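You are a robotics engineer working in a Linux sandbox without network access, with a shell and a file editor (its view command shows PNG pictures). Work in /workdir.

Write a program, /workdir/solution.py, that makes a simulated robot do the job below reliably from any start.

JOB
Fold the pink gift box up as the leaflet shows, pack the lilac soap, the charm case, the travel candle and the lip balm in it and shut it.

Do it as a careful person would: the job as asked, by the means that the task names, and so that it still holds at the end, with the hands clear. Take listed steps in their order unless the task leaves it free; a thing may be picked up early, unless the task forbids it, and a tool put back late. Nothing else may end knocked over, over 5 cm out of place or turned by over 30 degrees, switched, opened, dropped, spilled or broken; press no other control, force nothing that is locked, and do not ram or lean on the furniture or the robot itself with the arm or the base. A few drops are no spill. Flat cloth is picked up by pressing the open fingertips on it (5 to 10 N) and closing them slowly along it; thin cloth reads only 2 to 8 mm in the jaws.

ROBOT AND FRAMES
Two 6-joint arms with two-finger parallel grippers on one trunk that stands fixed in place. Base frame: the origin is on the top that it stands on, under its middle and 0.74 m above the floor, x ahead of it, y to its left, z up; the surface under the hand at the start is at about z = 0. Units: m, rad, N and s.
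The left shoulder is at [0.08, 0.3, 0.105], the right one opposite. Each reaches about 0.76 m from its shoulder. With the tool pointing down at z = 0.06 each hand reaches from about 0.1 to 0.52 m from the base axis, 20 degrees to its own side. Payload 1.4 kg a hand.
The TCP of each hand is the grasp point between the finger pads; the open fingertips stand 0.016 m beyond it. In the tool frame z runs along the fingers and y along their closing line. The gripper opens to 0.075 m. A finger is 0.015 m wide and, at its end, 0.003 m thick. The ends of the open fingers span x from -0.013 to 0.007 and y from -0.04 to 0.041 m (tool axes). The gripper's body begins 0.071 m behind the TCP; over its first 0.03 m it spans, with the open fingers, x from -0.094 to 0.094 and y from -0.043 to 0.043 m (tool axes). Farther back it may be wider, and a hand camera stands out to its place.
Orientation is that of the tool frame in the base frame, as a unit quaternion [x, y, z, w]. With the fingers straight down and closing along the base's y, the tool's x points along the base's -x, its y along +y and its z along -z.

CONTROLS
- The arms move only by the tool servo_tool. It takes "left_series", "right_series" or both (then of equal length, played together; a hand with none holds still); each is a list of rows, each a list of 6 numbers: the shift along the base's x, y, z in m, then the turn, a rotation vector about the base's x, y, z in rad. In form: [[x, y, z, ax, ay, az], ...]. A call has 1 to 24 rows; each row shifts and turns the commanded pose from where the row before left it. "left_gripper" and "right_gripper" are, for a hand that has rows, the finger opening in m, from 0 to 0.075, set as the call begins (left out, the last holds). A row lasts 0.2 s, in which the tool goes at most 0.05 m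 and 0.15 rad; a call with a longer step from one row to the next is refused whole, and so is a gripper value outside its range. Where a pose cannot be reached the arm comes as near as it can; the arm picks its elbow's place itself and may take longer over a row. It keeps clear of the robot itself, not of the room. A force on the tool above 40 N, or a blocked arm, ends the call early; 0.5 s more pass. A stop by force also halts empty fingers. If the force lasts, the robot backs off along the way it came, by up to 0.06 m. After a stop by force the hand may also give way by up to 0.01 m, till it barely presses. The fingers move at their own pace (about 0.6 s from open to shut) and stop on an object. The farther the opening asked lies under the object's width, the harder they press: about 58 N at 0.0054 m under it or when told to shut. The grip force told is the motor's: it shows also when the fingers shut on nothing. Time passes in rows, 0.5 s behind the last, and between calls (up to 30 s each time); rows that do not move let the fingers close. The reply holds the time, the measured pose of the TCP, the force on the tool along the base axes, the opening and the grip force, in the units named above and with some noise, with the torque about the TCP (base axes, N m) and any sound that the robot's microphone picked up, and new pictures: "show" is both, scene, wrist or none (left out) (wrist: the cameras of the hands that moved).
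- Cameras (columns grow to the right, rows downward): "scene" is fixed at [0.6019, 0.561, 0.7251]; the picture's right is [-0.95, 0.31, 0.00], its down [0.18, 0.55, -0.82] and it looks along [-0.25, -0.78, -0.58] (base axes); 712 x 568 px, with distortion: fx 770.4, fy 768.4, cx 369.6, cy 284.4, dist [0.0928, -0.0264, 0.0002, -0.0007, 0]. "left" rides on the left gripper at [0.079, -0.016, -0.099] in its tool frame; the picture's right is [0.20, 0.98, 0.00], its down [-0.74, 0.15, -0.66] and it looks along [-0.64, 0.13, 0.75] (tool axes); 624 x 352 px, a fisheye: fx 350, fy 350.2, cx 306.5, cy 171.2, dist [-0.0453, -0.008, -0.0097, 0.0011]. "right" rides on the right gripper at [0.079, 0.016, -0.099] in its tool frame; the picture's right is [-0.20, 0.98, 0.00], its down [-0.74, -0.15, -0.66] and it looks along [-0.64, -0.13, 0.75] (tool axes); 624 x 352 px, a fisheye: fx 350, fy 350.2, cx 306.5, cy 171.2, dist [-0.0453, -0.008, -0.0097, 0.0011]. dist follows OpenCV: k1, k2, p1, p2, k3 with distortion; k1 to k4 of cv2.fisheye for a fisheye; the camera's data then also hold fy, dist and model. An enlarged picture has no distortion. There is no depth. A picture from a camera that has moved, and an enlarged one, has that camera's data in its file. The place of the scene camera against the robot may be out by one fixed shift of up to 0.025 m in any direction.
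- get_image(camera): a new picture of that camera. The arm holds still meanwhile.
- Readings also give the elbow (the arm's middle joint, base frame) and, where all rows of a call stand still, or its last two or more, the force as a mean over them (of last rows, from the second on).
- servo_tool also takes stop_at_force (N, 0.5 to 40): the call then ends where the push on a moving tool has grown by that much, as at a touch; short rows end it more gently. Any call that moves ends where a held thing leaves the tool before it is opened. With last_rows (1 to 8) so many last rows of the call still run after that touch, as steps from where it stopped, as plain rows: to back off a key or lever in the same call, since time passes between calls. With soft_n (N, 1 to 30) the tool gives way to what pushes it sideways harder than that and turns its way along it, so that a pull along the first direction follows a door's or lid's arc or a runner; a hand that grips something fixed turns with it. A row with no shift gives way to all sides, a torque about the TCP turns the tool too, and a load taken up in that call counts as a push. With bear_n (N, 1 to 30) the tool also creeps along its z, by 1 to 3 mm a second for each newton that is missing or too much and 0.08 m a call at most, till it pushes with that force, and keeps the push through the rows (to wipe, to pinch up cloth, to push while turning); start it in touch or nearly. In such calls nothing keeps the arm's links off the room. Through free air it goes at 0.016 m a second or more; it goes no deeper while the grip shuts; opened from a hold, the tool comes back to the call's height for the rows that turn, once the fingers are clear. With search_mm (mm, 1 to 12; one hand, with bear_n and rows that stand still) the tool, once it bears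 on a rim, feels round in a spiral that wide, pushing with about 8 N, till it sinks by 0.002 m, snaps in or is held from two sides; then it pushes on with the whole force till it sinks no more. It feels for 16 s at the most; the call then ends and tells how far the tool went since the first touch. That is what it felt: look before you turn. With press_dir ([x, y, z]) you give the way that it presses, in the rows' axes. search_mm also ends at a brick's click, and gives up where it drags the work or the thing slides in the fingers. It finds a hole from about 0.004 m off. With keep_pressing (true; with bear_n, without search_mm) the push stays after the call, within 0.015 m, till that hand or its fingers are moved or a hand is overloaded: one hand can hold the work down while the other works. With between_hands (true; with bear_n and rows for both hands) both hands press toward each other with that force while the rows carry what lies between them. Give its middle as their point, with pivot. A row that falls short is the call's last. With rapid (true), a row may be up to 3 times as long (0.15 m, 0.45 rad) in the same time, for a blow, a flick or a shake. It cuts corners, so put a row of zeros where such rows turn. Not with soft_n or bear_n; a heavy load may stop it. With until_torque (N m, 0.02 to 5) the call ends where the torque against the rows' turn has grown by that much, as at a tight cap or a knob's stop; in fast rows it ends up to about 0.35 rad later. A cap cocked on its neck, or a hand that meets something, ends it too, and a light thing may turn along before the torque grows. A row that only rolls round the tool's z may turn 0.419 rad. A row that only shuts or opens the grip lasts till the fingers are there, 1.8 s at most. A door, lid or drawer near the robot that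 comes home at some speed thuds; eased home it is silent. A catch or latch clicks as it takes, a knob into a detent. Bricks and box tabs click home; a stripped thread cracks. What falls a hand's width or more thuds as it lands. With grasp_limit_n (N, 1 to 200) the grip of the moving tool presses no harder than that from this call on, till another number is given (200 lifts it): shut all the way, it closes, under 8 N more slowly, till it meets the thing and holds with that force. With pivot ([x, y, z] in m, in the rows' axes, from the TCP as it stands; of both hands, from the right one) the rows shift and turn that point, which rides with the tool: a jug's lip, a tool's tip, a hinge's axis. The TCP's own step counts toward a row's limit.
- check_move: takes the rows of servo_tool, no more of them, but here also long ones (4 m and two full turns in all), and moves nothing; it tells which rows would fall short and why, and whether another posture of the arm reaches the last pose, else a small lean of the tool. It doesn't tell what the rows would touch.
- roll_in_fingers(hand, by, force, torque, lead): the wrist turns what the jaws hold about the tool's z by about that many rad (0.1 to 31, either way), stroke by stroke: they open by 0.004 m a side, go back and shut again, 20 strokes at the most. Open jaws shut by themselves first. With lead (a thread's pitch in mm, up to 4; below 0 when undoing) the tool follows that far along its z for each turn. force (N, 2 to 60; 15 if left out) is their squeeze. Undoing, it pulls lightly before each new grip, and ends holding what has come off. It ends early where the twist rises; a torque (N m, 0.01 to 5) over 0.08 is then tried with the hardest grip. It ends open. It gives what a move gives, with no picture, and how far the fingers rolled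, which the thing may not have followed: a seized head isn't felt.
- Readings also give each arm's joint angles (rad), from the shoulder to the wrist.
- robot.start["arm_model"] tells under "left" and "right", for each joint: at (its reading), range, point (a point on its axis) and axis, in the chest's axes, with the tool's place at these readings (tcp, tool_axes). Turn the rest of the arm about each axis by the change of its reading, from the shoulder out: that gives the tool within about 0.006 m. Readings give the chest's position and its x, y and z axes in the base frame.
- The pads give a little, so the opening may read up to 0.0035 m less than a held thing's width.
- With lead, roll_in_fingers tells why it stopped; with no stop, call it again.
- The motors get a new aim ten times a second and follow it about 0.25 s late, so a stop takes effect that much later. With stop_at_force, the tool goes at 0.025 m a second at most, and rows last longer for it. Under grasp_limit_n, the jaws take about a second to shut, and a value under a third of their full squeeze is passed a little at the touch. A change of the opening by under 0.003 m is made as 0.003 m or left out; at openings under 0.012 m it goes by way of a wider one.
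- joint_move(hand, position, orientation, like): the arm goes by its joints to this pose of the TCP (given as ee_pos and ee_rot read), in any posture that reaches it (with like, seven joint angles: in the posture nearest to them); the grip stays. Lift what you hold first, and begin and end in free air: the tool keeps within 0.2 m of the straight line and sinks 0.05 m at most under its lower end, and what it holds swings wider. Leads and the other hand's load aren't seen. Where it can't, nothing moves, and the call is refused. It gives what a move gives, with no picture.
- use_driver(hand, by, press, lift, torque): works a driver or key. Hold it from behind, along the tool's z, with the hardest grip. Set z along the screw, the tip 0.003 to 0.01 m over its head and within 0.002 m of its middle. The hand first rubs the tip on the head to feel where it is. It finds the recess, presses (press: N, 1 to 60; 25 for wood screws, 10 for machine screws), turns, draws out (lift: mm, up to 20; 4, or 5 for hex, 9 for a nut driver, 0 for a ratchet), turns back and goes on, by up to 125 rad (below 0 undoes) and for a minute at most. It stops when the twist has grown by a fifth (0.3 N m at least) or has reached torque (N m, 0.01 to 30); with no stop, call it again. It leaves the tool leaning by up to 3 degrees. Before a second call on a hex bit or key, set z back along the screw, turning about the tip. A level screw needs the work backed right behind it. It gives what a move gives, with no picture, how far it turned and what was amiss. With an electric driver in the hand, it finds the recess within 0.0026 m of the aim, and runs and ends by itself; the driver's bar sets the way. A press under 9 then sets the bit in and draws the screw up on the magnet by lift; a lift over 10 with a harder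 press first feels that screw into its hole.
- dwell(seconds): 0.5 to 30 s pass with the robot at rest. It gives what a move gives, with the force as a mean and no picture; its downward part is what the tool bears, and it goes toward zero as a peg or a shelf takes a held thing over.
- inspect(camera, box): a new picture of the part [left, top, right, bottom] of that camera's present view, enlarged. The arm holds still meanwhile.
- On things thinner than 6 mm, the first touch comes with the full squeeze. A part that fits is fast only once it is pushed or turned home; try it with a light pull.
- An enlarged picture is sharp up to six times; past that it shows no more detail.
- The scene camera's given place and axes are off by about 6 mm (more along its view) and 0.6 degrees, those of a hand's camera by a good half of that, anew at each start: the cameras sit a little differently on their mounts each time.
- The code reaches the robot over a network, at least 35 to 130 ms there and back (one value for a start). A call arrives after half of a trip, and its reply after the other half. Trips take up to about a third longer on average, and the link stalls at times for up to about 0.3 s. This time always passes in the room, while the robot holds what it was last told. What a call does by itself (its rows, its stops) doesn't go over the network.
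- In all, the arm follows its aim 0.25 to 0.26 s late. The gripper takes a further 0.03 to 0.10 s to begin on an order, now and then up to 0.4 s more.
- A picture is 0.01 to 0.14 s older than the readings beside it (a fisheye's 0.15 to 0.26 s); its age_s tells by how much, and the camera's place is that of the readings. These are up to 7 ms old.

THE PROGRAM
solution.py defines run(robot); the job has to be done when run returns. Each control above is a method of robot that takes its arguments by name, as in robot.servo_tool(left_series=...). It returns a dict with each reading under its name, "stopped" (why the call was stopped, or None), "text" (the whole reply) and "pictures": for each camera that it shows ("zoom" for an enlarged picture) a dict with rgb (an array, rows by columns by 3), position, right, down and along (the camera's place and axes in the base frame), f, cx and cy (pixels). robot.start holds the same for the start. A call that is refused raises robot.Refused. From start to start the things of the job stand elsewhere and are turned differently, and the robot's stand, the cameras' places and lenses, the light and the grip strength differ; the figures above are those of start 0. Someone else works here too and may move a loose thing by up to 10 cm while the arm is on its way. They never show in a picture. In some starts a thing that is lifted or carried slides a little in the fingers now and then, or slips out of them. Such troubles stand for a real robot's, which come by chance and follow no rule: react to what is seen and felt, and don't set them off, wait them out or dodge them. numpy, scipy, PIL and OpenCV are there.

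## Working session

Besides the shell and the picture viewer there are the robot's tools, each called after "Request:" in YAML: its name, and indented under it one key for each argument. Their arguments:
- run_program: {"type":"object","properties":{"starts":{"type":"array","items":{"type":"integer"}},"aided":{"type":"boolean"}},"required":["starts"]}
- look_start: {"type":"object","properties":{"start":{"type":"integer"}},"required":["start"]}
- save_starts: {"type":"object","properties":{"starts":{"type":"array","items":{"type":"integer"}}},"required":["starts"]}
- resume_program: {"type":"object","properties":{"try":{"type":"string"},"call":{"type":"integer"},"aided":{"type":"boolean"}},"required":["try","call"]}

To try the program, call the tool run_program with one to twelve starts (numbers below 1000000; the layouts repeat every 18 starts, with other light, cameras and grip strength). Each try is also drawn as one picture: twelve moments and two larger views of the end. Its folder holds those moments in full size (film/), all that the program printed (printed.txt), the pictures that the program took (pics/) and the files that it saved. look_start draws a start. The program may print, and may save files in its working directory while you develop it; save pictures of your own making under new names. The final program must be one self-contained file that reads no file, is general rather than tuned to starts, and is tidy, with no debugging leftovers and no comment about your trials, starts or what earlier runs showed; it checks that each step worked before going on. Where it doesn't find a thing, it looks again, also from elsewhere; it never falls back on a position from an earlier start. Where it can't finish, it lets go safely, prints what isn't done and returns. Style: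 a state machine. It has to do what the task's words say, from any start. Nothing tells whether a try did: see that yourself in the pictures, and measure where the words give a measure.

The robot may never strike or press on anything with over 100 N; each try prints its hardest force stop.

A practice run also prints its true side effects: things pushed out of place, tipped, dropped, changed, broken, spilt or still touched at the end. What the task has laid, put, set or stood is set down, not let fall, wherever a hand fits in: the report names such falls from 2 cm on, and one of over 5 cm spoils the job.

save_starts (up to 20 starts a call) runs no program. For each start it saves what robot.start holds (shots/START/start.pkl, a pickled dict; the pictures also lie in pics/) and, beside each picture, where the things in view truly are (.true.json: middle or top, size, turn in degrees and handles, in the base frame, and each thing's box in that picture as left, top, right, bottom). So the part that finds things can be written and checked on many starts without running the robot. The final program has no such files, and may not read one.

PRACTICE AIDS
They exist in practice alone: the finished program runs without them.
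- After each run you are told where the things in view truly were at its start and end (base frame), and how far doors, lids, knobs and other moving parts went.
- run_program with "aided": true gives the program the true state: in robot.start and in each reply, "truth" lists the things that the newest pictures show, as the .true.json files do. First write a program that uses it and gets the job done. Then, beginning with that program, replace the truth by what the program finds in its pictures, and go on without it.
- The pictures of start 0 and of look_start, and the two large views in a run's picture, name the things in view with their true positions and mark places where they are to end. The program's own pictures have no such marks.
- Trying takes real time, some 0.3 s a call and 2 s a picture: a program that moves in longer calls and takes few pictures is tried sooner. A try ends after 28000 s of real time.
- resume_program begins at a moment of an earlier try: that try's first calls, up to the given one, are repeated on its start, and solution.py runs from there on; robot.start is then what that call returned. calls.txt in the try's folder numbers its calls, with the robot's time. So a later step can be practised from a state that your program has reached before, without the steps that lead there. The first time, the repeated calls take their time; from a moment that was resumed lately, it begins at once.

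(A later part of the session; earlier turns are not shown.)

```bash
cd /workdir && cat src/h_job.py
```

```text
# ---------------------------------------------------------------- the job

CALIBRATION = [vec(-0.45, 0.4, 1.55, 1.2, -0.5, -1.2), vec(0.2, 0.1, 2.25, 1.3, -1.25, -1.65),
               vec(0.15, -0.2, 2.4, 1.1, -1.2, -0.45), vec(-1, -0.05, 1.95, 1.2, 0.05, 1.8),
               vec(-0.9, 0.2, 1.7, 1.2, 0.35, 0.6)]
SIDES = {"left": "side+", "right": "side-"}
WINGS = {"right": "wing+", "left": "wing-"}
SIDE_GRIPS = [edge_grip(name, 0.033, s * X, 0, 15) for name in SIDES.values() for s in (1, -1)]
WALL_GRIPS = SIDE_GRIPS + [front_grip(Y), front_grip(-Y)]

# Each ear's hand, and how far it is overbent. The ear of the side that no hand holds while the
# front is rolled is bent less, so that it springs against the front wall.
EARS = {"back ear+": ("left", 175), "front ear+": ("left", 135),
        "back ear-": ("right", 175), "front ear-": ("right", 175)}

# The angles that the locked front wall holds.
LOCKED = {"top": 86, "inner": 94, "side+": 89.5, "side-": 89.5, "front ear+": 90, "front ear-": 90}

# Each gift's place in the box: x, y and heading.
SLOTS = {"lilac soap": (-0.005, 0.05, 0), "charm case": (0.015, -0.054, 90),
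         "travel candle": (-0.035, -0.01, 0), "lip balm": (0.019, -0.0035, 90)}

# Corners of the floor that the lid's flaps leave free, and of each gift's share of it.
FLOOR = (-0.066, -0.083), (0.046, 0.082)
ZONES = {"lilac soap": ((-0.06, 0.016), (0.046, 0.082)),
         "charm case": ((-0.016, -0.083), (0.046, -0.025)),
         "travel candle": ((-0.066, -0.045), (-0.005, 0.02)), "lip balm": FLOOR}

# For each state: where to start again after trouble, and the creases that are then in doubt.
FRONT, LID = ["front", "top", "inner"], ["back", "lid", "tuck"]
RESTARTS = {
    "survey": ("survey", []),
    "clear_table": ("survey", []),
    "centre_blank": ("survey", []),
    "calibrate": ("calibrate", []),
    "overhang": ("overhang", []),
    "lift_sides": ("lift_sides", SIDES.values()),
    "fold_side": ("lift_sides", SIDES.values()),
    "fold_ear": ("fold_ear", EARS),
    "raise_front": ("raise_front", FRONT),
    "roll_front": ("raise_front", FRONT),
    "lock_front": ("check_front", FRONT),
    "fold_tuck": ("fold_tuck", LID),
    "fold_wing": ("fold_wing", WINGS.values()),
    "crease_wings": ("fold_wing", WINGS.values()),
    "pack": ("pack", []),
    "raise_lid": ("check_lid", LID),
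    "tuck_in": ("check_lid", LID),
    "check_lid": ("check_lid", LID),
}

# How often a state may be entered, where that is not twelve times.
PATIENCE = {"clear_table": 20, "overhang": 16, "pack": 28}


def springs_to(angle):
    """The angle at which a crease comes to rest after it has been bent so far."""
    return 0.533 * (angle - 9) + 2


class Job(Packer):
    """The states. Each looks whether its work is done, does one piece of it if not, and
    gives the name of the state that comes next."""

    def __init__(self, robot):
        super().__init__(robot)
        self.packed = []
        self.state, self.failed, self.trouble, self.visits = "survey", None, None, Counter()

    def survey(self):
        self.pose_arms(HANDS, HIGH_UP * vec(1, 1, 1, 1, 0, 0))
        self.pose_arms(HANDS, HIGH_UP)
        views = [self.picture("scene")]
        self.tracker.locate(views)
        self.tracker.observe(views, 0.03, 8)
        views += self.scan(HIGH_UP)
        self.gifts = {}
        self.note_gifts(views, GIFTS)
        self.spots, self.edge = free_spots(views[1:]), front_edge(views[1:])
        self.arms.bounds = CELLS[0, bare_table(views[1:]).sum(0) > 25, 1][[0, -1]]
        return "clear_table"

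    def clear_table(self):
        self.seek(GIFTS)
        for name, place in self.gifts.items():
            if abs(place[1, 3]) < WORK_WIDTH:
                self.park(name, relay=True)
                return "clear_table"
        return "centre_blank"

    def park(self, name, relay=False):
        """Carries a gift out of the work area, or else relays it to the hand that can."""
        others = [place[:3, 3] for other, place in self.gifts.items() if other != name]
        spots = [spot for spot in self.spots if all(norm(spot - other) > 0.1 for other in others)]
        aside = [spot for spot in spots if abs(spot[1]) > WORK_WIDTH + 0.02]
        aside.sort(key=lambda spot: norm((spot[0] - 0.22, abs(spot[1]) - 0.55))
                   + 0.1 * norm(spot - self.gifts[name][:3, 3]))
        midway = sorted(spots + [self.box.centre + CARD / 2 * Z],
                        key=lambda spot: norm(spot - 0.27 * X)) if relay else []
        for spot in aside[:20] + midway[:1]:
            hand = "left" if spot[1] > 0 else "right"
            targets = [place for place in turned(pose(spot), 45) if abs(spot[1]) < WORK_WIDTH
                       or self.easiest(hand, turned(place, GIFTS[name].period), 26)[0] > 0.1]
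            if targets and self.plan(name, targets, ANY_LEAN)[0] > 0.01:
                return self.carry(name, targets, ANY_LEAN)
        raise Trouble(f"there is no place to put the {name} aside")

    def centre_blank(self):
        middle = apply(self.box.place, -0.045 * X)
        if abs(middle[1]) < 0.09:
            return "calibrate"
        hand = "left" if middle[1] > 0 else "right"
        spot = middle + max(0.0, 0.24 - middle[0]) * X
        self.make_way(hand)
        self.drag({hand: spot}, pose(vec(0.26 - spot[0], -1.1 * spot[1], 0)) @ self.box.place)
        self.look()
        return "centre_blank"

    def calibrate(self):
        """Learns the arms' errors from pictures of the blank in several postures."""
        self.look()
        for hand in HANDS:
            self.make_way(hand)
            for posture in CALIBRATION:
                self.pose_arms([hand], posture)
                self.glance(hand)
        for view in self.views:
            self.tracker.correct(view)
        self.edge = front_edge(self.views)
        return "overhang"

    def overhang(self):
        """Slides the blank until its front ears stand out over the table's edge."""
        goal = lying(self.edge - 0.022, 0, 0)
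        miss = difference(self.box.place, goal)
        if abs(miss[0]) + 0.12 * abs(miss[5]) < 0.024 and abs(miss[1]) < 0.03:
            return "lift_sides"
        swing = np.clip(deg(miss[5]), -60, 60)
        if abs(swing) > 35:
            goal = lying(0.25, 0, self.box.heading + swing) @ pose(0.04 * X)
        middle = apply(self.box.place, -0.04 * X)
        self.drag({hand: middle + 0.1 * s * about(Z, -swing / 2) @ Y
                   for hand, s in HANDS.items()}, goal)
        self.look()
        return "overhang"

    def lift_sides(self):
        """Bends the side walls by their front ears, far enough to be gripped themselves."""
        flat = {hand: name for hand, name in SIDES.items() if self.box.angles[name] < 25}
        if not flat:
            return "fold_side"
        if not near(self.box.place, lying(self.edge - 0.022, 0, 0), 0.04, 12):
            return "overhang"
        grips = {hand: edge_grip(name, 0.033, -X, -0.088, 22) for hand, name in flat.items()}

        def bent(box, angle):
            return box.folded(dict.fromkeys(flat.values(), angle))

        if len(flat) == 1:
            self.make_way(*flat)
        self.slide_on(grips, bent(self.box, 25), sink=0.007)
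        self.clamp(grips, bent(self.box, 25).raised(0.002))
        home = self.box.placed(lying(0.3, 0, 0))
        self.guide(bent(home, 45).raised(0.002), bent(home, 84), bent(home, springs_to(84)))
        for hand in flat:
            self.release(hand, 0.03)
        self.tracker.expect(self.box, flat.values())
        self.look()
        return "lift_sides"

    def fold_side(self):
        for hand, name in SIDES.items():
            if self.box.angles[name] < 62:
                s = HANDS[hand]
                self.take(hand, edge_grip(name, 0.04, -X, 0, 15), 0.03)
                self.guide(self.box.placed(lying(0.3, 0.03 * s, -8 * s)).folded({name: 138}))
                self.guide(self.box.placed(lying(0.29, 0, 0)).folded({name: 74}))
                self.release(hand)
                self.tracker.expect(self.box, [name])
                self.look()
                return "fold_side"
        return "fold_ear"

    def fold_ear(self):
        due = [name for name, (_, most) in EARS.items()
               if self.box.angles[name] < springs_to(most) - 22]
        if not due:
            return "raise_front"
        name, panel = due[0], PANELS[due[0]]
        hand, most = EARS[name]
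        station = lying(0.29, 0, 8 * HANDS[hand])
        if not near(self.box.place, station, 0.06, 24):
            self.shift_box(station, SIDE_GRIPS)
            return "fold_ear"
        grip = name, fingertip(panel.hinge + 0.038 * panel.outward,
                               tool_axes(-HANDS[hand] * Y, -panel.outward))

        def within_reach(box, angles, margin):
            for angle in angles:
                if self.arms.ease(hand, on(box.folded({name: angle}), grip)) > margin:
                    return box.folded({name: angle})
            raise Trouble(f"the {name} is out of reach")

        self.take(hand, grip, shape=within_reach(self.box, np.arange(self.box.angles[name], 90, 5), 0.15))
        bent = within_reach(self.box.placed(station), range(most, 100, -5), 0)
        rest = springs_to(bent.angles[name] - 12)
        self.guide(bent)
        self.guide(bent.placed(lying(0.28, 0, 0)).folded({name: rest + 10}))
        self.release(hand)
        self.tracker.expect(self.box.folded({name: rest}), [name])
        self.look()
        return "fold_ear"

    def raise_front(self):
        """The right hand tips the box by a side wall, so that the left can grip the front."""
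        wall, edge = edge_grip("side-", 0.033, -X, 0.04, 28), edge_grip("inner", 0.03, Y, 0.025, 20)
        if self.arms.ease("right", on(self.box, wall), on(self.box, wall) @ pose(-0.05 * Z)) < 0.03:
            self.shift_box(lying(0.29, 0, 20), SIDE_GRIPS)
            return "raise_front"
        self.take("right", wall)
        flat = self.box.placed(lying(0.265, 0, 66)).folded({"side-": 80})
        if sum(self.box.angles[name] for name in FRONT) > 35:
            self.guide(flat.raised(0.003), flat)
            self.guide(flat.folded({"side-": 94}), right=("base", -14))
            return "roll_front"
        tipped = flat.placed(flat.place @ motion(vec(0, 0, 0, rad(-24), 0, 0), 0.11 * Y))
        self.guide(flat.raised(0.004), tipped.folded({"side-": 75}))
        self.slide_on({"left": edge}, flat.folded({"front": 30}), run_in=0.05)
        self.guide(flat)
        self.clamp({"left": edge}, flat.folded({"front": 30}))
        self.guide(flat.folded({"front": 80, "side-": 76}), right=("base", -10), left=("front", 3))
        self.guide(flat.folded({"front": 80, "side-": 94}), flat.folded({"front": 92, "side-": 94}),
                   right=("base", -12), left=("front", 3.5))
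        self.guide(self.box.folded({"front": 50}), right=("base", -14))
        self.release("left")
        self.tracker.expect(self.box.folded({"front": 42}), ["front"])
        self.glance("left")
        return "roll_front"

    def roll_front(self):
        """While the right hand holds the box, the left rolls the inner wall over the ears."""
        rolled = np.clip(self.box.angles["top"] + self.box.angles["inner"], 10, 110)
        opening = 0.052 if rolled < 70 else 0.04

        def aim(point, tilt, offset, force):
            tool = fingertip(point, about(Y, tilt) @ tool_axes(-Z, Y, 20), offset)
            return self.arms.solve("left", self.box.place @ tool, self.box.place[:3, :3] @ force)

        def push(front, roll, force, gap=0.0):
            top = min(68, max(roll / 2, roll - 12))
            frame = Box(lying(0, 0, 0), {"front": front, "top": top, "inner": roll - top}).frames["inner"]
            return aim(apply(frame, vec(0.144, 0.045, -CARD / 2 - gap)),
                       np.interp(roll + front, (50, 100, 140, 215), (12, 25, 25, 4)), -opening / 2 - 0.002,
                       force * frame[:3, 2]
                       - min(force, np.interp(roll, (40, 85, 125), (0, 1.2, 5.5))) * X)

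        def roll(angles, force):
            self.arms.play({"left": [push(90, max(angle, rolled), force) for angle in angles]},
                           pace=0.012)

        def pinch(width, height, load, squeeze=FULL_SQUEEZE):
            where = aim(vec(0.0682, 0.045, height), -2, max(width, 0.01) / 2, vec(-2, 0, -load))
            self.arms.play({"left": [where]}, {"left": width}, 0.012, 1, True, squeeze)

        self.arms.play({"left": self.arms.route("left", push(self.box.angles["front"], rolled, 0, 0.03),
                                                self.clearance())}, {"left": opening}, rest=1)
        self.glance("left")
        start = self.box.angles["front"]
        if start + rolled < 38:
            raise Trouble("the front wall is not up")
        self.arms.play({"left": [push(start + share * (90 - start), rolled, 2.5 * share)
                                 for share in np.linspace(0, 1, 5)]}, pace=0.02)
        roll((25, 40, 55), 5)
        roll((70, 88), 7)
        # Easing off lets an ear that the wall has dragged along slide back under the wall's top.
        for angles, force in (((78,), 2), ((95,), 7), ((85,), 2), ((105, 125), 7)) * 3:
            roll(angles, force)
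        if apply(self.arms.tool("left"), vec(0, -opening / 2, TIP))[2] > 0.05:
            raise Trouble("an ear is in the inner wall's way")
        pinch(0.029, 0.012, 3)
        pinch(0.029, 0.004, 10)
        # Prising the side outward makes its ear lift the wall's top, and the tabs off the base.
        self.hold_side(86, 0.5)
        for width in (0.018, 0):
            pinch(width, 0.005, 4)
        if not 0.006 < self.arms.width("left") < 0.012:
            raise Trouble("the inner wall does not come down")
        self.hold_side(89, 0)
        pinch(0, 0.008, 0, squeeze=3)
        return "lock_front"

    def hold_side(self, angle, torque):
        tool = on(self.box.folded({"side-": angle}), self.grips["right"])
        self.arms.play({"right": [self.arms.solve("right", tool, -12 * Z,
                                                  torque * self.box.place[:3, 0])]}, may_slip=True)

    def lock_front(self):
        """While the left hand pinches the wall, the right presses on it until the tabs click."""
        spot = fingertip(vec(0.0585, -0.072, 0.045), tool_axes(vec(0.25, 0.25, -1), about(Z, 160) @ X))
        if "right" in self.grips:
            self.release("right", 0.024)
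        self.arms.travel({"right": pose(0.018 * Z) @ self.box.place @ spot}, {"right": 0}, 0.045, 1)
        self.tracker.expect(self.box.folded({**LOCKED, "front": 90, "top": 68, "inner": 112}))
        self.glance("right")
        tool, way = self.box.place @ spot, 0.12 * self.box.place[:3, 0] - Z
        self.arms.settle({"right": pose(0.012 * Z) @ tool})

        def press(force):
            self.arms.play({"right": [self.arms.solve("right", tool, force * way)]},
                           pace=0.012, rest=1, may_slip=True)

        for force in (3, 12, 20, 25):
            press(force)
        # The pads hold the inner wall back, so they let go of it while it is being pressed.
        self.arms.play({"left": [self.arms.joints("left")]}, {"left": 0.0135}, rest=4, may_slip=True)
        self.arms.grip({"left": 0.02 if self.arms.clicks else 0})
        press(29)
        press(0)
        self.rise("right")
        if not self.arms.clicks and self.visits["lock_front"] % 4:
            self.arms.play({"left": [self.arms.aim["left"]]}, {"left": 0}, may_slip=True, squeeze=3)
            return "lock_front"
        self.release("left", 0.03 if self.arms.clicks else 0.05)
        self.tracker.expect(self.box.folded(LOCKED), [] if self.arms.clicks else FRONT)
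        self.look()
        return "check_front"

    def check_front(self):
        if self.box.angles["front"] < 78 or not self.arms.clicks:
            self.arms.clicks = 0
            return "raise_front"
        self.tracker.locked = {**LOCKED, "front": 89.3}
        return "fold_tuck"

    def fold_tuck(self):
        """The left hand tips the box by its front, so that the right can grip the lid's flap."""
        if self.box.angles["tuck"] > 30 and self.box.angles["back"] > 9:
            return "fold_wing"
        wall, edge = front_grip(Y), edge_grip("tuck", 0.027, Y, 0, 25)
        flat = self.box.placed(lying(0.27, 0.08, 108))
        self.take("left", wall)
        self.guide(flat.raised(0.003),
                   flat.placed(flat.place @ motion(vec(0, 0, 0, 0, rad(6), 0), 0.068 * X)))
        self.slide_on({"right": edge}, self.box.folded({"tuck": 20}))
        self.guide(flat)
        self.clamp({"right": edge}, flat.folded({"tuck": 25, "back": 4}))
        self.guide(flat.folded({"tuck": 95, "back": 1}),
                   flat.folded({"tuck": 30, "lid": 8, "back": 64}))
        self.guide(flat.folded({"tuck": 48, "lid": 2, "back": 22}))
        self.release("right")
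        self.release("left")
        self.tracker.expect(flat.folded({"tuck": 44, "lid": 1, "back": 17}), ["back", "tuck"])
        self.look()
        return "fold_tuck"

    def fold_wing(self):
        for hand, name in WINGS.items():
            if self.box.angles[name] < 50:
                station = lying(0.15, 0, 180)
                if not near(self.box.place, station, 0.03, 10):
                    self.shift_box(station, WALL_GRIPS)
                    return "fold_wing"
                grips = {hand: edge_grip(name, 0.028, X, -0.015, 20)}
                shape = self.box.folded({name: max(20, self.box.angles[name])})
                self.make_way(hand)
                self.slide_on(grips, shape, sink=0.006)
                self.clamp(grips, shape)
                self.guide(shape.placed(lying(0.17, 0, 180 - 12 * HANDS[hand])).folded({name: 135}))
                self.guide(shape.placed(station).folded({name: 75}))
                self.release(hand)
                self.tracker.expect(self.box.folded({name: 67}), [name])
                self.look()
                return "fold_wing"
        return "crease_wings"

    def crease_wings(self):
        """Both hands iron the wings flat on the lid, so that they spring back to upright."""
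        if min(self.box.angles[name] for name in WINGS.values()) > 82:
            return "pack"
        if not near(self.box.place, lying(0.15, 0, 180), 0.04, 12):
            self.shift_box(lying(0.15, 0, 180), WALL_GRIPS)
            return "crease_wings"
        opening, flat = 0.036, self.box.folded({"back": 0, "lid": 0})

        def finger(hand, box, inward, height):
            spot = vec(-0.181, -HANDS[hand] * (0.087 - inward), height)
            axes = box.place[:3, :3] @ about(X, 22 * HANDS[hand]) @ tool_axes(-Z, X, 10)
            return fingertip(apply(box.frames["lid"], spot), axes, HANDS[hand] * opening / 2)

        self.arms.travel({hand: finger(hand, self.box, -0.032, 0.06) for hand in HANDS},
                         dict.fromkeys(HANDS, opening), self.clearance())
        for *where, squeeze, load in ((self.box, -0.028, 0.021, 0, 0), (self.box, -0.003, 0.021, 1.8, 0),
                                      (flat, 0, 0.021, 2, 0), (flat, 0.01, 0.017, 4.5, 2),
                                      (flat, 0.025, 0, 4, 7)):
            self.arms.play({hand: [self.arms.solve(hand, finger(hand, *where),
                                                   squeeze * s * flat.place[:3, 1] - load * Z)]
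                            for hand, s in HANDS.items()}, pace=0.015)
        self.rise(*HANDS, height=0.07)
        self.tracker.expect(self.box.folded(dict.fromkeys(WINGS.values(), 89)), WINGS.values())
        self.look()
        return "crease_wings"

    def pack(self):
        station = lying(0.27, 0.085, 95)
        if not near(self.box.place, station, 0.035, 10):
            self.shift_box(station, WALL_GRIPS)
            return "pack"
        self.gifts = {name: place for name, place in self.gifts.items() if not self.by_box(place)}
        self.note_gifts(self.views, GIFTS, in_box=True)
        self.seek(GIFTS)
        if all(self.lies_in(name, FLOOR) for name in GIFTS):
            self.packed = list(GIFTS)
            return "raise_lid"
        self.packed = [name for name in GIFTS if self.lies_in(name, ZONES[name])]
        due = [name for name in GIFTS if name not in self.packed]
        targets = turned(self.box.place @ lying(*SLOTS[due[0]]), 180)
        if self.plan(due[0], targets, BOX_LEAN)[0] < 0.02:
            self.park(due[0])
        else:
            self.carry(due[0], targets, BOX_LEAN)
        self.tracker.expect(self.box)
        self.look()
        return "pack"

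    def lies_in(self, name, zone):
        outline = apply(invert(self.box.place) @ self.gifts[name], GIFTS[name].rings[1])[:, :2]
        excess = max((zone[0] - outline).max(), (outline - zone[1]).max())
        return excess < (0.003 if name in self.packed else 0)

    def poke(self, hand, point, pitch, force=ORIGIN):
        """Joint aims for a fingertip at a point, the hand coming from its own end of the box."""
        along = vec(-HANDS[hand] * np.cos(rad(pitch)), 0, -np.sin(rad(pitch)))
        return self.arms.solve(hand, self.box.place @ fingertip(point, tool_axes(along, Y, 12)),
                               self.box.place[:3, :3] @ force)

    def raise_lid(self):
        """The right fingertip swings back wall and lid up; the left hand steadies the box."""
        def push(back, lid, pitch, radius):
            frame = Box(np.eye(4), {"back": back, "lid": lid}).frames["lid"]
            return self.poke("right", apply(frame, vec(-0.109 - radius, 0, -CARD)), pitch,
                             0.14 / radius * frame[:3, 2])

        def lead(*points):
            self.arms.play({"left": [self.poke("left", vec(x, 0, z), pitch)
                                     for x, z, pitch in points]}, {"left": 0}, rest=1)

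        self.take("left", front_grip(Y), 0.022)
        self.guide(self.box.placed(lying(0.28, 0.09, 95)))
        self.pose_arms(["right"], LOOKOUT)
        self.glance("right")
        under = [self.poke("right", vec(x, 0, 0.012), 25) for x in (-0.28, -0.24, -0.2)]
        self.arms.play({"right": self.arms.route("right", under[0], self.clearance())},
                       {"right": 0}, 0.048)
        self.arms.play({"right": under + [push(back, 5, 18, 0.085)
                                          for back in (20, 35, 50, 65, 80, 90)]}, pace=0.025)
        self.arms.play({"right": [push(70, 0, 18, 0.085)]})
        self.release("left", 0.022)
        self.arms.play({"left": [self.poke("left", vec(0.1, 0, 0.07), 65)]})
        lead((0.1, 0.04, 40), (0.068, 0.028, 35))
        self.arms.play({"right": [push(90, *step) for step in (
            (5, 18, 0.09), (20, 25, 0.09), (35, 35, 0.085), (50, 45, 0.08), (60, 50, 0.075))]},
            pace=0.02)
        lead((0.115, 0.05, 40), (0.115, 0.13, 55))
        self.tracker.expect(self.box.folded({"back": 90, "lid": 60}), ["lid"])
        self.glance("left")
        return "tuck_in"

    def tuck_in(self):
        """The left fingertip folds the flap in behind the front; the right steadies the box."""
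        def push(lid, tuck, pitch, force, gap=0.0):
            frame = Box(np.eye(4), {"back": 88, "lid": lid, "tuck": tuck}).frames["tuck"]
            return self.poke("left", apply(frame, vec(-0.2543, 0, -CARD - gap)), pitch,
                             force * frame[:3, 2])

        def steady(force):
            return self.poke("right", vec(-0.07, 0, 0.032), 25, force * X)

        lid = self.box.angles["back"] + self.box.angles["lid"] - 88
        if lid < 45:
            raise Trouble("the lid is not over the box")
        self.arms.play({"left": [push(lid, 45, 55, 0, 0.025), push(lid + 4, 60, 55, 1.7)]},
                       pace=0.02)
        self.arms.play({"right": [self.poke("right", vec(x, 0, z), pitch) for x, z, pitch in (
            (-0.05, 0.09, 40), (-0.1, 0.09, 30), (-0.1, 0.032, 25))] + [steady(1)]}, pace=0.025)
        for step in ((66, 80, 45, 4), (68, 106, 40, 6), (74, 106, 35, 6), (82, 102, 35, 5.5)):
            self.arms.play({"left": [push(*step)], "right": [steady(step[-1])]}, pace=0.012)
        self.arms.play({"left": [self.poke("left", vec(0.075, 0, 0.055), 35)],
                        "right": [steady(1)]}, pace=0.012)
        self.arms.play({"left": [self.poke("left", vec(x, 0, z), pitch, -load * Z)
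                                 for x, z, pitch, load in ((0.075, 0.085, 55, 0), (0.042, 0.085, 70, 0),
                                                           (0.042, 0.06, 70, 2), (0.042, 0.044, 70, 6))]},
                       pace=0.02)
        self.rise("left")
        self.release("right", 0)
        self.tracker.expect(self.box.folded({"back": 88, "lid": 90, "tuck": 89}), ["back", "lid"])
        self.look()
        return "check_lid"

    def check_lid(self):
        return "done" if self.box.angles["back"] + self.box.angles["lid"] > 170 else "raise_lid"

    def let_go(self):
        """Sets down what is carried, frees the hands and lifts them clear."""
        if self.load:
            _, hand, lean, source = self.load
            if self.arms.width(hand) > 0.015:
                if not near(self.arms.tool(hand), grasp(source, lean), 0.02, 10):
                    self.ferry(source)
                self.arms.lower(hand, grasp(source, lean))
                self.unload()
            self.load = None
        for hand in list(self.grips):
            self.release(hand, 0.03)
        self.rise(*HANDS, height=0.06)

    def recover(self):
        """Lets go, finds the box anew and goes back to the start of the step that failed."""
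        state, creases = RESTARTS[self.failed]
        self.misses, self.attempt = self.misses + self.attempt, []
        self.let_go()
        self.tracker.expect(Box(lying(*self.box.centre[:2], self.box.heading), self.rested), creases)
        self.look()
        return state

    def step(self):
        try:
            return getattr(self, self.state)()
        except (Trouble, self.robot.Refused) as trouble:
            self.trouble = trouble
            if self.state != "recover":
                self.failed = self.state
            return "recover"

    def give_up(self):
        state = self.failed if self.state == "recover" else self.state
        missing = ", ".join(name for name in GIFTS if name not in self.packed) or "none"
        print(f"Not done: the box is not shut. Stopped at '{state.replace('_', ' ')}' "
              f"({self.trouble or 'no progress'}). Gifts not packed: {missing}.")
        for _ in range(3):
            try:
                return self.let_go()
            except (Trouble, self.robot.Refused):
                continue

    def work(self):
        while self.state != "done":
            self.visits[self.state] += 1
            if self.visits[self.state] > PATIENCE.get(self.state, 12):
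                return self.give_up()
            self.state = self.step()


def run(robot):
    Job(robot).work()
```

```bash
cd /workdir && cat src/a_geom.py src/b_box.py src/c_view.py
```

```text
"""Folds the pink gift box, packs the four gifts into it and shuts it."""
from collections import Counter
from itertools import repeat

import cv2
import numpy as np
from scipy.spatial.transform import Rotation

# ---------------------------------------------------------------- geometry
# Poses are 4 x 4 matrices. Angles are in degrees, except for the arms' joints.

rad, deg, norm, invert = np.radians, np.degrees, np.linalg.norm, np.linalg.inv
X, Y, Z = np.eye(3)
ORIGIN = np.zeros(3)


class Trouble(Exception):
    """A step did not go as intended."""


def vec(*values):
    return np.array(values, float)


def unit(v):
    return v / norm(v)


def wrap(angle):
    return (angle + 180.0) % 360.0 - 180.0


def bearing(v):
    return deg(np.arctan2(v[1], v[0]))


def turn(vector):
    return cv2.Rodrigues(np.asarray(vector, float))[0]


def about(axis, angle):
    return turn(axis * rad(angle))


def pose(position, axes=np.eye(3)):
    matrix = np.eye(4)
    matrix[:3, :3], matrix[:3, 3] = axes, position
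    return matrix


def apply(matrix, points):
    return points @ matrix[:3, :3].T + matrix[:3, 3]


def motion(six, centre):
    """The pose change for a shift and a rotation vector about a centre."""
    axes = turn(six[3:])
    return pose(centre - axes @ centre + six[:3], axes)


def twists(axes, centre):
    """Shifts along three axes and turns about them at a centre, as columns about the origin."""
    return np.block([[axes, np.cross(centre, axes.T).T], [np.zeros((3, 3)), axes]])


def difference(a, b):
    """The shift and rotation vector that lead from pose a to pose b."""
    return np.r_[b[:3, 3] - a[:3, 3], Rotation.from_matrix(b[:3, :3] @ a[:3, :3].T).as_rotvec()]


def blend(a, b, share):
    return motion(share * difference(a, b), a[:3, 3]) @ a


def shares(amount):
    """Even fractions up to 1, as many as the amount rounded up."""
    count = max(1, int(np.ceil(amount)))
    return np.arange(1, count + 1) / count


def tool_axes(along, camera_side, lean=0.0):
    """Fingers along one direction, the camera toward another, the hand leaning toward it."""
    z = unit(along)
    x = unit(camera_side - z * (z @ camera_side))
    return np.stack([x, np.cross(z, x), z], 1) @ about(Y, -lean)


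# ---------------------------------------------------------------- arm model

HANDS = {"left": 1, "right": -1}
OTHER = {"left": "right", "right": "left"}
JOINT_LOW = vec(-2.58, -1.536, 0.035, -1.536, -1.536, -2.059)
JOINT_HIGH = vec(2.58, 2.059, 3.054, 1.536, 1.536, 2.059)
JOINT_STIFFNESS = vec(80, 80, 80, 10, 10, 10)
FLANGE = np.array([[0, 0, 1], [0, 1, 0], [-1, 0, 0.0]])
HAND_CAMERA = vec(0.079, 0, -0.099)
HAND_BALLS = np.array(
    [(-0.039, 0, -0.098, 0.072), (-0.052, 0, -0.164, 0.06), (0.071, 0, -0.114, 0.04)]
    + [(x, s * y, z, radius) for s in (1, -1) for x, y, z, radius in (
        (-0.076, 0.048, -0.06, 0.028), (0.002, 0.049, -0.051, 0.024), (0, 0.04, 0.016, 0.008))])
TIP = 0.016
OPEN = 0.075


def shoulder(hand):
    return vec(0.06, 0.3 * HANDS[hand], 0.105)


def forward(hand, q):
    """The tool's pose for six joint angles, and the joints' twists about the origin."""
    links = [(Z, (0.02, 0, 0)), (Y, (0, 0, 0.264)), (Y, (0.245, 0, 0.06)),
             (Y, (0.074, 0, 0)), (Z, (0, 0, 0)), (X, (0.1663, 0, -0.044))]
    point, axes, joints = shoulder(hand), np.eye(3), []
    for (axis, link), angle in zip(links, q - vec(0, 0, np.pi / 2, 0, 0, 0)):
        joints.append((point, axes @ axis))
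        axes = axes @ turn(axis * angle)
        point = point + axes @ link
    points, spins = (np.array(a) for a in zip(*joints))
    return pose(point, axes @ FLANGE), np.hstack([np.cross(points, spins), spins]).T


def inverse(hand, tool):
    """Joint angles for a tool pose; beyond the arm's length the elbow comes out straight."""
    wrist = apply(tool, vec(-0.044, 0, -0.1663)) - shoulder(hand)
    swing = np.arctan2(wrist[1], wrist[0])
    m = turn(-swing * Z) @ tool[:3, :3] @ FLANGE.T
    pitch = (np.arctan2(-m[2, 0], m[0, 0]) + 1.5) % (2 * np.pi) - 1.5
    r = np.hypot(wrist[0], wrist[1]) - 0.02 - 0.074 * np.cos(pitch)
    z = wrist[2] + 0.074 * np.sin(pitch)
    upper, fore = 0.264, np.hypot(0.245, 0.06)
    bend = np.arccos(np.clip((r * r + z * z - upper**2 - fore**2) / (2 * upper * fore), -1, 1))
    lift = np.arctan2(r, z) - np.arctan2(fore * np.sin(bend), upper + fore * np.cos(bend))
    elbow = bend + np.arctan2(0.06, 0.245)
    return vec(swing, lift, elbow, pitch - lift - elbow + np.pi / 2,
               np.arcsin(np.clip(m[1, 0], -1, 1)), np.arctan2(-m[1, 2], m[1, 1]))


def bounded(q):
    return np.clip(q, JOINT_LOW, JOINT_HIGH)


def slack(q):
    """How far the joints are from their ends and from a straight elbow."""
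    return min(np.min(q - JOINT_LOW), np.min(JOINT_HIGH - q), q[2] - 0.5)


def room(hand, q, bounds=(-1, 1)):
    """How far the hand is from the mast, its own arm, what stands behind, and two bounds in y."""
    foot = shoulder(hand) * (1, 1, 0)
    top = shoulder(hand) + turn(q[0] * Z) @ (0.02 * X)
    elbow = top + turn(q[0] * Z) @ turn(q[1] * Y) @ (0.264 * Z)
    balls = apply(forward(hand, q)[0], HAND_BALLS[:, :3])
    posts = [(0.042 * X, vec(-0.167, 0, 0.45), 0.017), (ORIGIN, 0.006 * Z, 0.057),
             (foot - 0.063 * Y, foot + 0.063 * Y, 0.061), (top, elbow, 0.04)]
    gaps = [norm(np.linspace(start, end, 16)[:, None] - balls, axis=2) - radius
            for start, end, radius in posts]
    gaps += [balls @ vec(0.87, 0, 0.5) + 0.035, balls[:, 1] - bounds[0], bounds[1] - balls[:, 1]]
    return (np.vstack(gaps) - HAND_BALLS[:, 3]).min()


def fingertip(point, axes, offset=0.0):
    """The tool pose that has a fingertip, so far along the closing line, at a point."""
    return pose(point - axes @ vec(0, offset, TIP), axes)


# ---------------------------------------------------------------- box model
# Box frame: origin in the middle of the base, x toward the front wall, z up.
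# "+" and "-" name the panels on its +y and -y side. Outlines are in mm, flat.

CARD = 0.003
TAG = {1: "+", -1: "-"}


class Panel:
    """A convex piece of card that hinges on its parent; `cuts` are its free edges."""

    def __init__(self, parent, hinge, outward, outline, cuts):
        self.parent = parent
        self.hinge = vec(*hinge, 0) / 1000
        self.outward = vec(*outward, 0)
        self.axis = np.cross(self.outward, Z)
        self.outline = np.array([(u, v, 0) for u, v in outline]) / 1000
        steps = np.roll(self.outline, -1, 0) - self.outline
        self.normals = np.cross(steps, Z) / norm(steps, axis=1)[:, None]
        self.normals *= np.sign(self.normals[0] @ (self.outline[0] - self.outline.mean(0)))
        self.bounds = np.sum(self.outline * self.normals, 1)
        marks = [(i, share) for i, step in enumerate(steps)
                 for share in shares(norm(step) / 0.005)[:-1]]
        self.cut = [i in cuts for i, _ in marks]
        self.rim = np.array([(self.outline[i] + steps[i] * share
                              + self.normals[i] * (i not in cuts) * CARD / 2, self.normals[i])
                             for i, share in marks])


def across(near, far, near_half, far_half):
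    return [(near, -near_half), (near, near_half), (far, far_half), (far, -far_half)]


def make_panels():
    panels = {
        "base": Panel(None, (0, 0), (1, 0), across(-66.6, 66.7, 91.5, 91.5), []),
        "front": Panel("base", (66.7, 0), (1, 0), across(66.7, 109.7, 92, 92), [1, 3]),
        "top": Panel("front", (109.7, 0), (1, 0), across(109.7, 116.4, 88, 88), []),
        "inner": Panel("top", (116.4, 0), (1, 0), across(116.4, 156.6, 88.4, 85.4), [1, 2, 3]),
        "back": Panel("base", (-66.6, 0), (-1, 0), across(-66.6, -109.3, 91, 91), [1, 3]),
        "lid": Panel("back", (-109.3, 0), (-1, 0), across(-109.3, -232.3, 87, 87), []),
        "tuck": Panel("lid", (-232.3, 0), (-1, 0), across(-232.3, -267, 82, 70), [1, 2, 3]),
    }
    for s, tag in TAG.items():
        shapes = {
            "side": ("base", (0, 91.5), (0, 1),
                     [(-63.2, 91.5), (63.2, 91.5), (63.2, 134.7), (-63.2, 134.7)], [2]),
            "front ear": ("side" + tag, (63.2, 113.8), (1, 0),
                          [(63.2, 132.7), (63.2, 94.4), (117.8, 94.4), (117.8, 123), (98, 132.7)],
                          [1, 2, 3, 4]),
            "back ear": ("side" + tag, (-63.2, 113.8), (-1, 0),
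                         [(-63.2, 132.7), (-63.2, 94), (-112, 94), (-112, 123), (-95, 132.7)],
                         [1, 2, 3, 4]),
            "wing": ("lid", (-171.4, 86.7), (0, 1),
                     [(-227, 87), (-115, 87), (-119, 96), (-129, 106), (-141, 115),
                      (-155, 121.2), (-213, 121.2)], [1, 2, 3, 4, 5, 6]),
        }
        for name, (parent, hinge, outward, outline, cuts) in shapes.items():
            panels[name + tag] = Panel(parent, (hinge[0], s * hinge[1]),
                                       (outward[0], s * outward[1]),
                                       [(u, s * v) for u, v in outline], cuts)
    return panels


def hangs_on(name, crease):
    return name is not None and (name == crease or hangs_on(PANELS[name].parent, crease))


PANELS = make_panels()
CREASES = list(PANELS)[1:]
RIM_CUT = np.concatenate([panel.cut for panel in PANELS.values()])
RIM_HANGS = np.array([[hangs_on(name, crease) for crease in CREASES]
                      for name, panel in PANELS.items() for _ in panel.rim])


def lying(x, y, heading):
    return pose((x, y, CARD / 2), about(Z, heading))


class Box:
    """The pose of the box, the angle of each crease, and the frames of its panels."""

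    def __init__(self, place, angles=()):
        self.place, self.centre, self.heading = place, place[:3, 3], bearing(place[:, 0])
        self.angles = {**dict.fromkeys(CREASES, 0.0), **dict(angles)}
        self.frames = {"base": place}
        for name in CREASES:
            panel = PANELS[name]
            fold = motion(np.r_[ORIGIN, panel.axis * rad(self.angles[name])], panel.hinge)
            self.frames[name] = self.frames[panel.parent] @ fold

    def folded(self, angles):
        return Box(self.place, {**self.angles, **angles})

    def placed(self, place):
        return Box(place, self.angles)

    def raised(self, height):
        return self.placed(pose(height * Z) @ self.place)

    def stages(self, goal):
        """Small steps from this state to another."""
        change = {name: goal.angles[name] - self.angles[name] for name in CREASES}
        step = difference(self.place, goal.place)
        amount = max(norm(step[:3]) / 0.04, norm(step[3:]) / 0.14,
                     max(abs(a) for a in change.values()) / 8)
        return [Box(blend(self.place, goal.place, share),
                    {name: self.angles[name] + share * change[name] for name in CREASES})
                for share in shares(amount)]

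    def hinge(self, name):
        """A point on a crease, and its direction."""
        frame, panel = self.frames[name], PANELS[name]
        return apply(frame, panel.hinge), frame[:3, :3] @ panel.axis

    def corners(self):
        return np.concatenate([apply(self.frames[n], p.outline) for n, p in PANELS.items()])

    def rim(self):
        """Points on all edges, with the outward direction and the panel's normal at each."""
        parts = []
        for name, frame in self.frames.items():
            points, outward = np.moveaxis(PANELS[name].rim @ frame[:3, :3].T, 1, 0)
            parts.append([points + frame[:3, 3], outward, np.zeros_like(points) + frame[:3, 2]])
        return np.concatenate(parts, 1)

    def covers(self, eye, points):
        """Which of the points have card before or behind them as seen from the eye."""
        return self.hides(eye, eye + 5 * (points - eye))

    def hides(self, eye, points):
        """Which of the points lie behind some panel as seen from the eye."""
        hidden = np.zeros(len(points), bool)
        for name, frame in self.frames.items():
            panel, back = PANELS[name], invert(frame)
            start, ends = apply(back, eye), apply(back, points)
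            crossing = ends[:, 2] * np.sign(start[2]) < -CARD / 4
            share = start[2] / np.where(crossing, start[2] - ends[:, 2], 1.0)
            hits = start + share[:, None] * (ends - start)
            hidden |= crossing & ((hits @ panel.normals.T - panel.bounds).max(1) < CARD / 2)
        return hidden


# ---------------------------------------------------------------- pictures

TABLE_TINT = vec(0.93, 1.0, 0.86)


class View:
    """A picture with its camera, and the colour classes that the searches use."""

    def __init__(self, name, picture, joints=None, balance=None):
        self.name, self.lens, self.joints = name, picture, joints
        self.given = pose(picture["position"],
                          np.array([picture["right"], picture["down"], picture["along"]]).T)
        self.camera = self.given
        rgb = cv2.GaussianBlur(np.asarray(picture["rgb"], np.float32), (0, 0), 0.8) + 2
        self.height, self.width = rgb.shape[:2]
        ratio = rgb / rgb[..., 1:2]
        green = ((ratio[..., 0] < 0.99) & (ratio[..., 0] > 0.8) & (ratio[..., 2] < 0.97)
                 & (rgb[..., 1] > 70))
        self.balance = np.ones(3) if balance is None else balance
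        if green.mean() > 0.05:
            self.balance = TABLE_TINT / np.median(ratio[green], 0)
        self.rgb = rgb * self.balance.astype(np.float32)
        r, g, b = np.moveaxis(self.rgb, 2, 0)
        self.light = (r + g + b) / 3
        self.red, self.blue = np.log(r / g), np.log(b / g)
        self.pink = self.red - np.abs(self.blue - 0.02)
        self.blush = r - g - np.abs(b - 1.02 * g)
        self.table = (self.red < 0) & (self.red > -0.25) & (self.blue < -0.05) & (self.light > 40)
        self.table_light = np.median(self.light[self.table]) if self.table.any() else 255
        self.card = (1 * (self.pink > 0.17) - (self.pink < -0.08)) * (self.light > 40)

    @property
    def eye(self):
        return self.camera[:3, 3]

    def project(self, points):
        x, y, z = np.moveaxis((points - self.eye) @ self.camera[:3, :3], -1, 0)
        model, k = self.lens.get("model"), self.lens.get("dist")
        if model == "fisheye":
            r = np.hypot(x, y) + 1e-9
            t = np.minimum(np.arctan2(r, z), 1.35)
            scale = t * np.polyval([k[3], k[2], k[1], k[0], 1], t * t) / r
            x, y = x * scale, y * scale
        else:
            x, y = x / np.maximum(z, 1e-3), y / np.maximum(z, 1e-3)
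            if model:
                r2 = np.minimum(x * x + y * y, 1.0)
                scale = np.polyval([k[4], k[1], k[0], 1], r2)
                x, y = (x * scale + 2 * k[2] * x * y + k[3] * (r2 + 2 * x * x),
                        y * scale + 2 * k[3] * x * y + k[2] * (r2 + 2 * y * y))
        return np.stack([self.lens["f"] * x + self.lens["cx"],
                         self.lens.get("fy", self.lens["f"]) * y + self.lens["cy"]], -1)

    def ground(self, pixel, height):
        """The point at a height that shows at a pixel."""
        ray = self.camera[:3, 2].copy()
        for _ in range(12):
            ray += self.camera[:3, :2] @ (pixel - self.project(self.eye + ray)) / self.lens["f"]
        return self.eye + ray * (height - self.eye[2]) / min(ray[2], -1e-3)

    def inside(self, pixels, border=2):
        return np.all((pixels > border) & (pixels < vec(self.width, self.height) - 1 - border), -1)

    @staticmethod
    def read(image, pixels):
        return cv2.remap(image, pixels.astype(np.float32), None, cv2.INTER_LINEAR)

    def astride(self, box, gap):
        """For each rim point, the step that passes its edge by `gap` as the camera sees it."""
        points, outward, normal = box.rim()
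        step = np.cross(points - self.eye, np.cross(outward, normal))
        return points, step * (gap * np.sign(np.sum(step * outward, 1)) / norm(step, axis=1))[:, None]

    def probes(self, box, gap):
        """Pairs of points just inside and just outside the box's silhouette."""
        points, step = self.astride(box, gap)
        keep = box.covers(self.eye, points - step) & ~box.covers(self.eye, points + step)
        return np.stack([points - step, points + step])[:, keep]

    def agreement(self, probes):
        """How many probe pairs straddle an end of the card, less those that contradict it."""
        pixels = self.project(probes)
        columns, rows = np.moveaxis(pixels.round().astype(int), -1, 0)
        seen = self.card[rows % self.height, columns % self.width] * self.inside(pixels)
        inner, outer = seen[..., 0, :], seen[..., 1, :]
        return np.sum(1.0 * (inner - outer == 2) - 0.7 * (inner < 0) - 0.7 * (outer > 0), -1)

    def match_rim(self, box, reach):
        """Pairs the box's edges with the ends of pink found within `reach` pixels of them.

        Gives the rim indices, the side of the card that faces the camera, the edges' normals
        and the pixels found, and then the indices of all rim points that ought to show.
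        """
        points, outward, normal = box.rim()
        sight = self.eye - points
        facing = np.sum(sight * normal, 1) / norm(sight, axis=1)
        face = np.sign(facing)[:, None] * CARD / 2
        near = points + face * normal
        pixels = self.project(near)
        along = self.project(near + 0.001 * np.cross(outward, normal)) - pixels
        out = along[:, ::-1] * (1, -1) / (norm(along, axis=1)[:, None] + 1e-9)
        spread = np.sum((self.project(near + 0.001 * outward) - pixels) * out, 1)
        out *= np.sign(spread)[:, None]
        cut = np.sum((self.project(points - face * normal) - pixels) * out, 1) * RIM_CUT
        backed = box.covers(self.eye, sum(self.astride(box, 0.005)))
        due = np.flatnonzero(self.inside(pixels, 5) & (np.abs(facing) > 0.12)
                             & (~backed | (cut > 1)) & ~box.hides(self.eye, near))
        if not len(due):
            return due, face[due], out[due], pixels[due], due
        pixels, out, cut = pixels[due, None], out[due, None], cut[due, None, None]
        steps = np.arange(-reach, reach + 0.1, 0.5 if reach < 12 else 1.0)
        line = pixels + out * steps[None, :, None]
        before, beyond = line - 2.5 * out, line + (3 + np.maximum(cut, 0)) * out
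        fall = self.read(self.blush, line - out) - self.read(self.blush, line + out)
        ground = self.read(self.pink, beyond)
        good = ((self.read(self.pink, before) > 0.17)
                & (fall > 0.22 * self.read(self.blush, before))
                & (fall >= np.roll(fall, 1, 1)) & (fall > np.roll(fall, -1, 1))
                & ((ground < -0.07) | ((ground > 0.17) & (cut[..., 0] > 1)))
                & (self.read(self.light, beyond) > 0.5 * self.read(self.light, before))
                & self.inside(before) & self.inside(beyond))
        good[:, [0, -1]] = False
        rows = np.flatnonzero(good.any(1))
        best = np.argmin(np.where(good, np.abs(steps), np.inf), 1)[rows]
        low, mid, high = (fall[rows, best + k] for k in (-1, 0, 1))
        shift = (steps[1] - steps[0]) * 0.5 * (low - high) / (low - 2 * mid + high)
        out = out[rows, 0]
        return due[rows], face[due[rows]], out, line[rows, best] + shift[:, None] * out, due

    def rim_error(self, box, match):
        """How many pixels each paired edge is off, and how that changes as the edge moves."""
        index, face, out, found, _ = match
        points, _, normal = box.rim()[:, index]
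        points = points + face * normal
        pixels = self.project(points)
        slope = np.stack([np.sum((self.project(points + 1e-4 * axis) - pixels) * out, 1)
                          for axis in (X, Y, Z)], 1) / 1e-4
        return np.sum((pixels - found) * out, 1), np.hstack([slope, np.cross(points, slope)])
```

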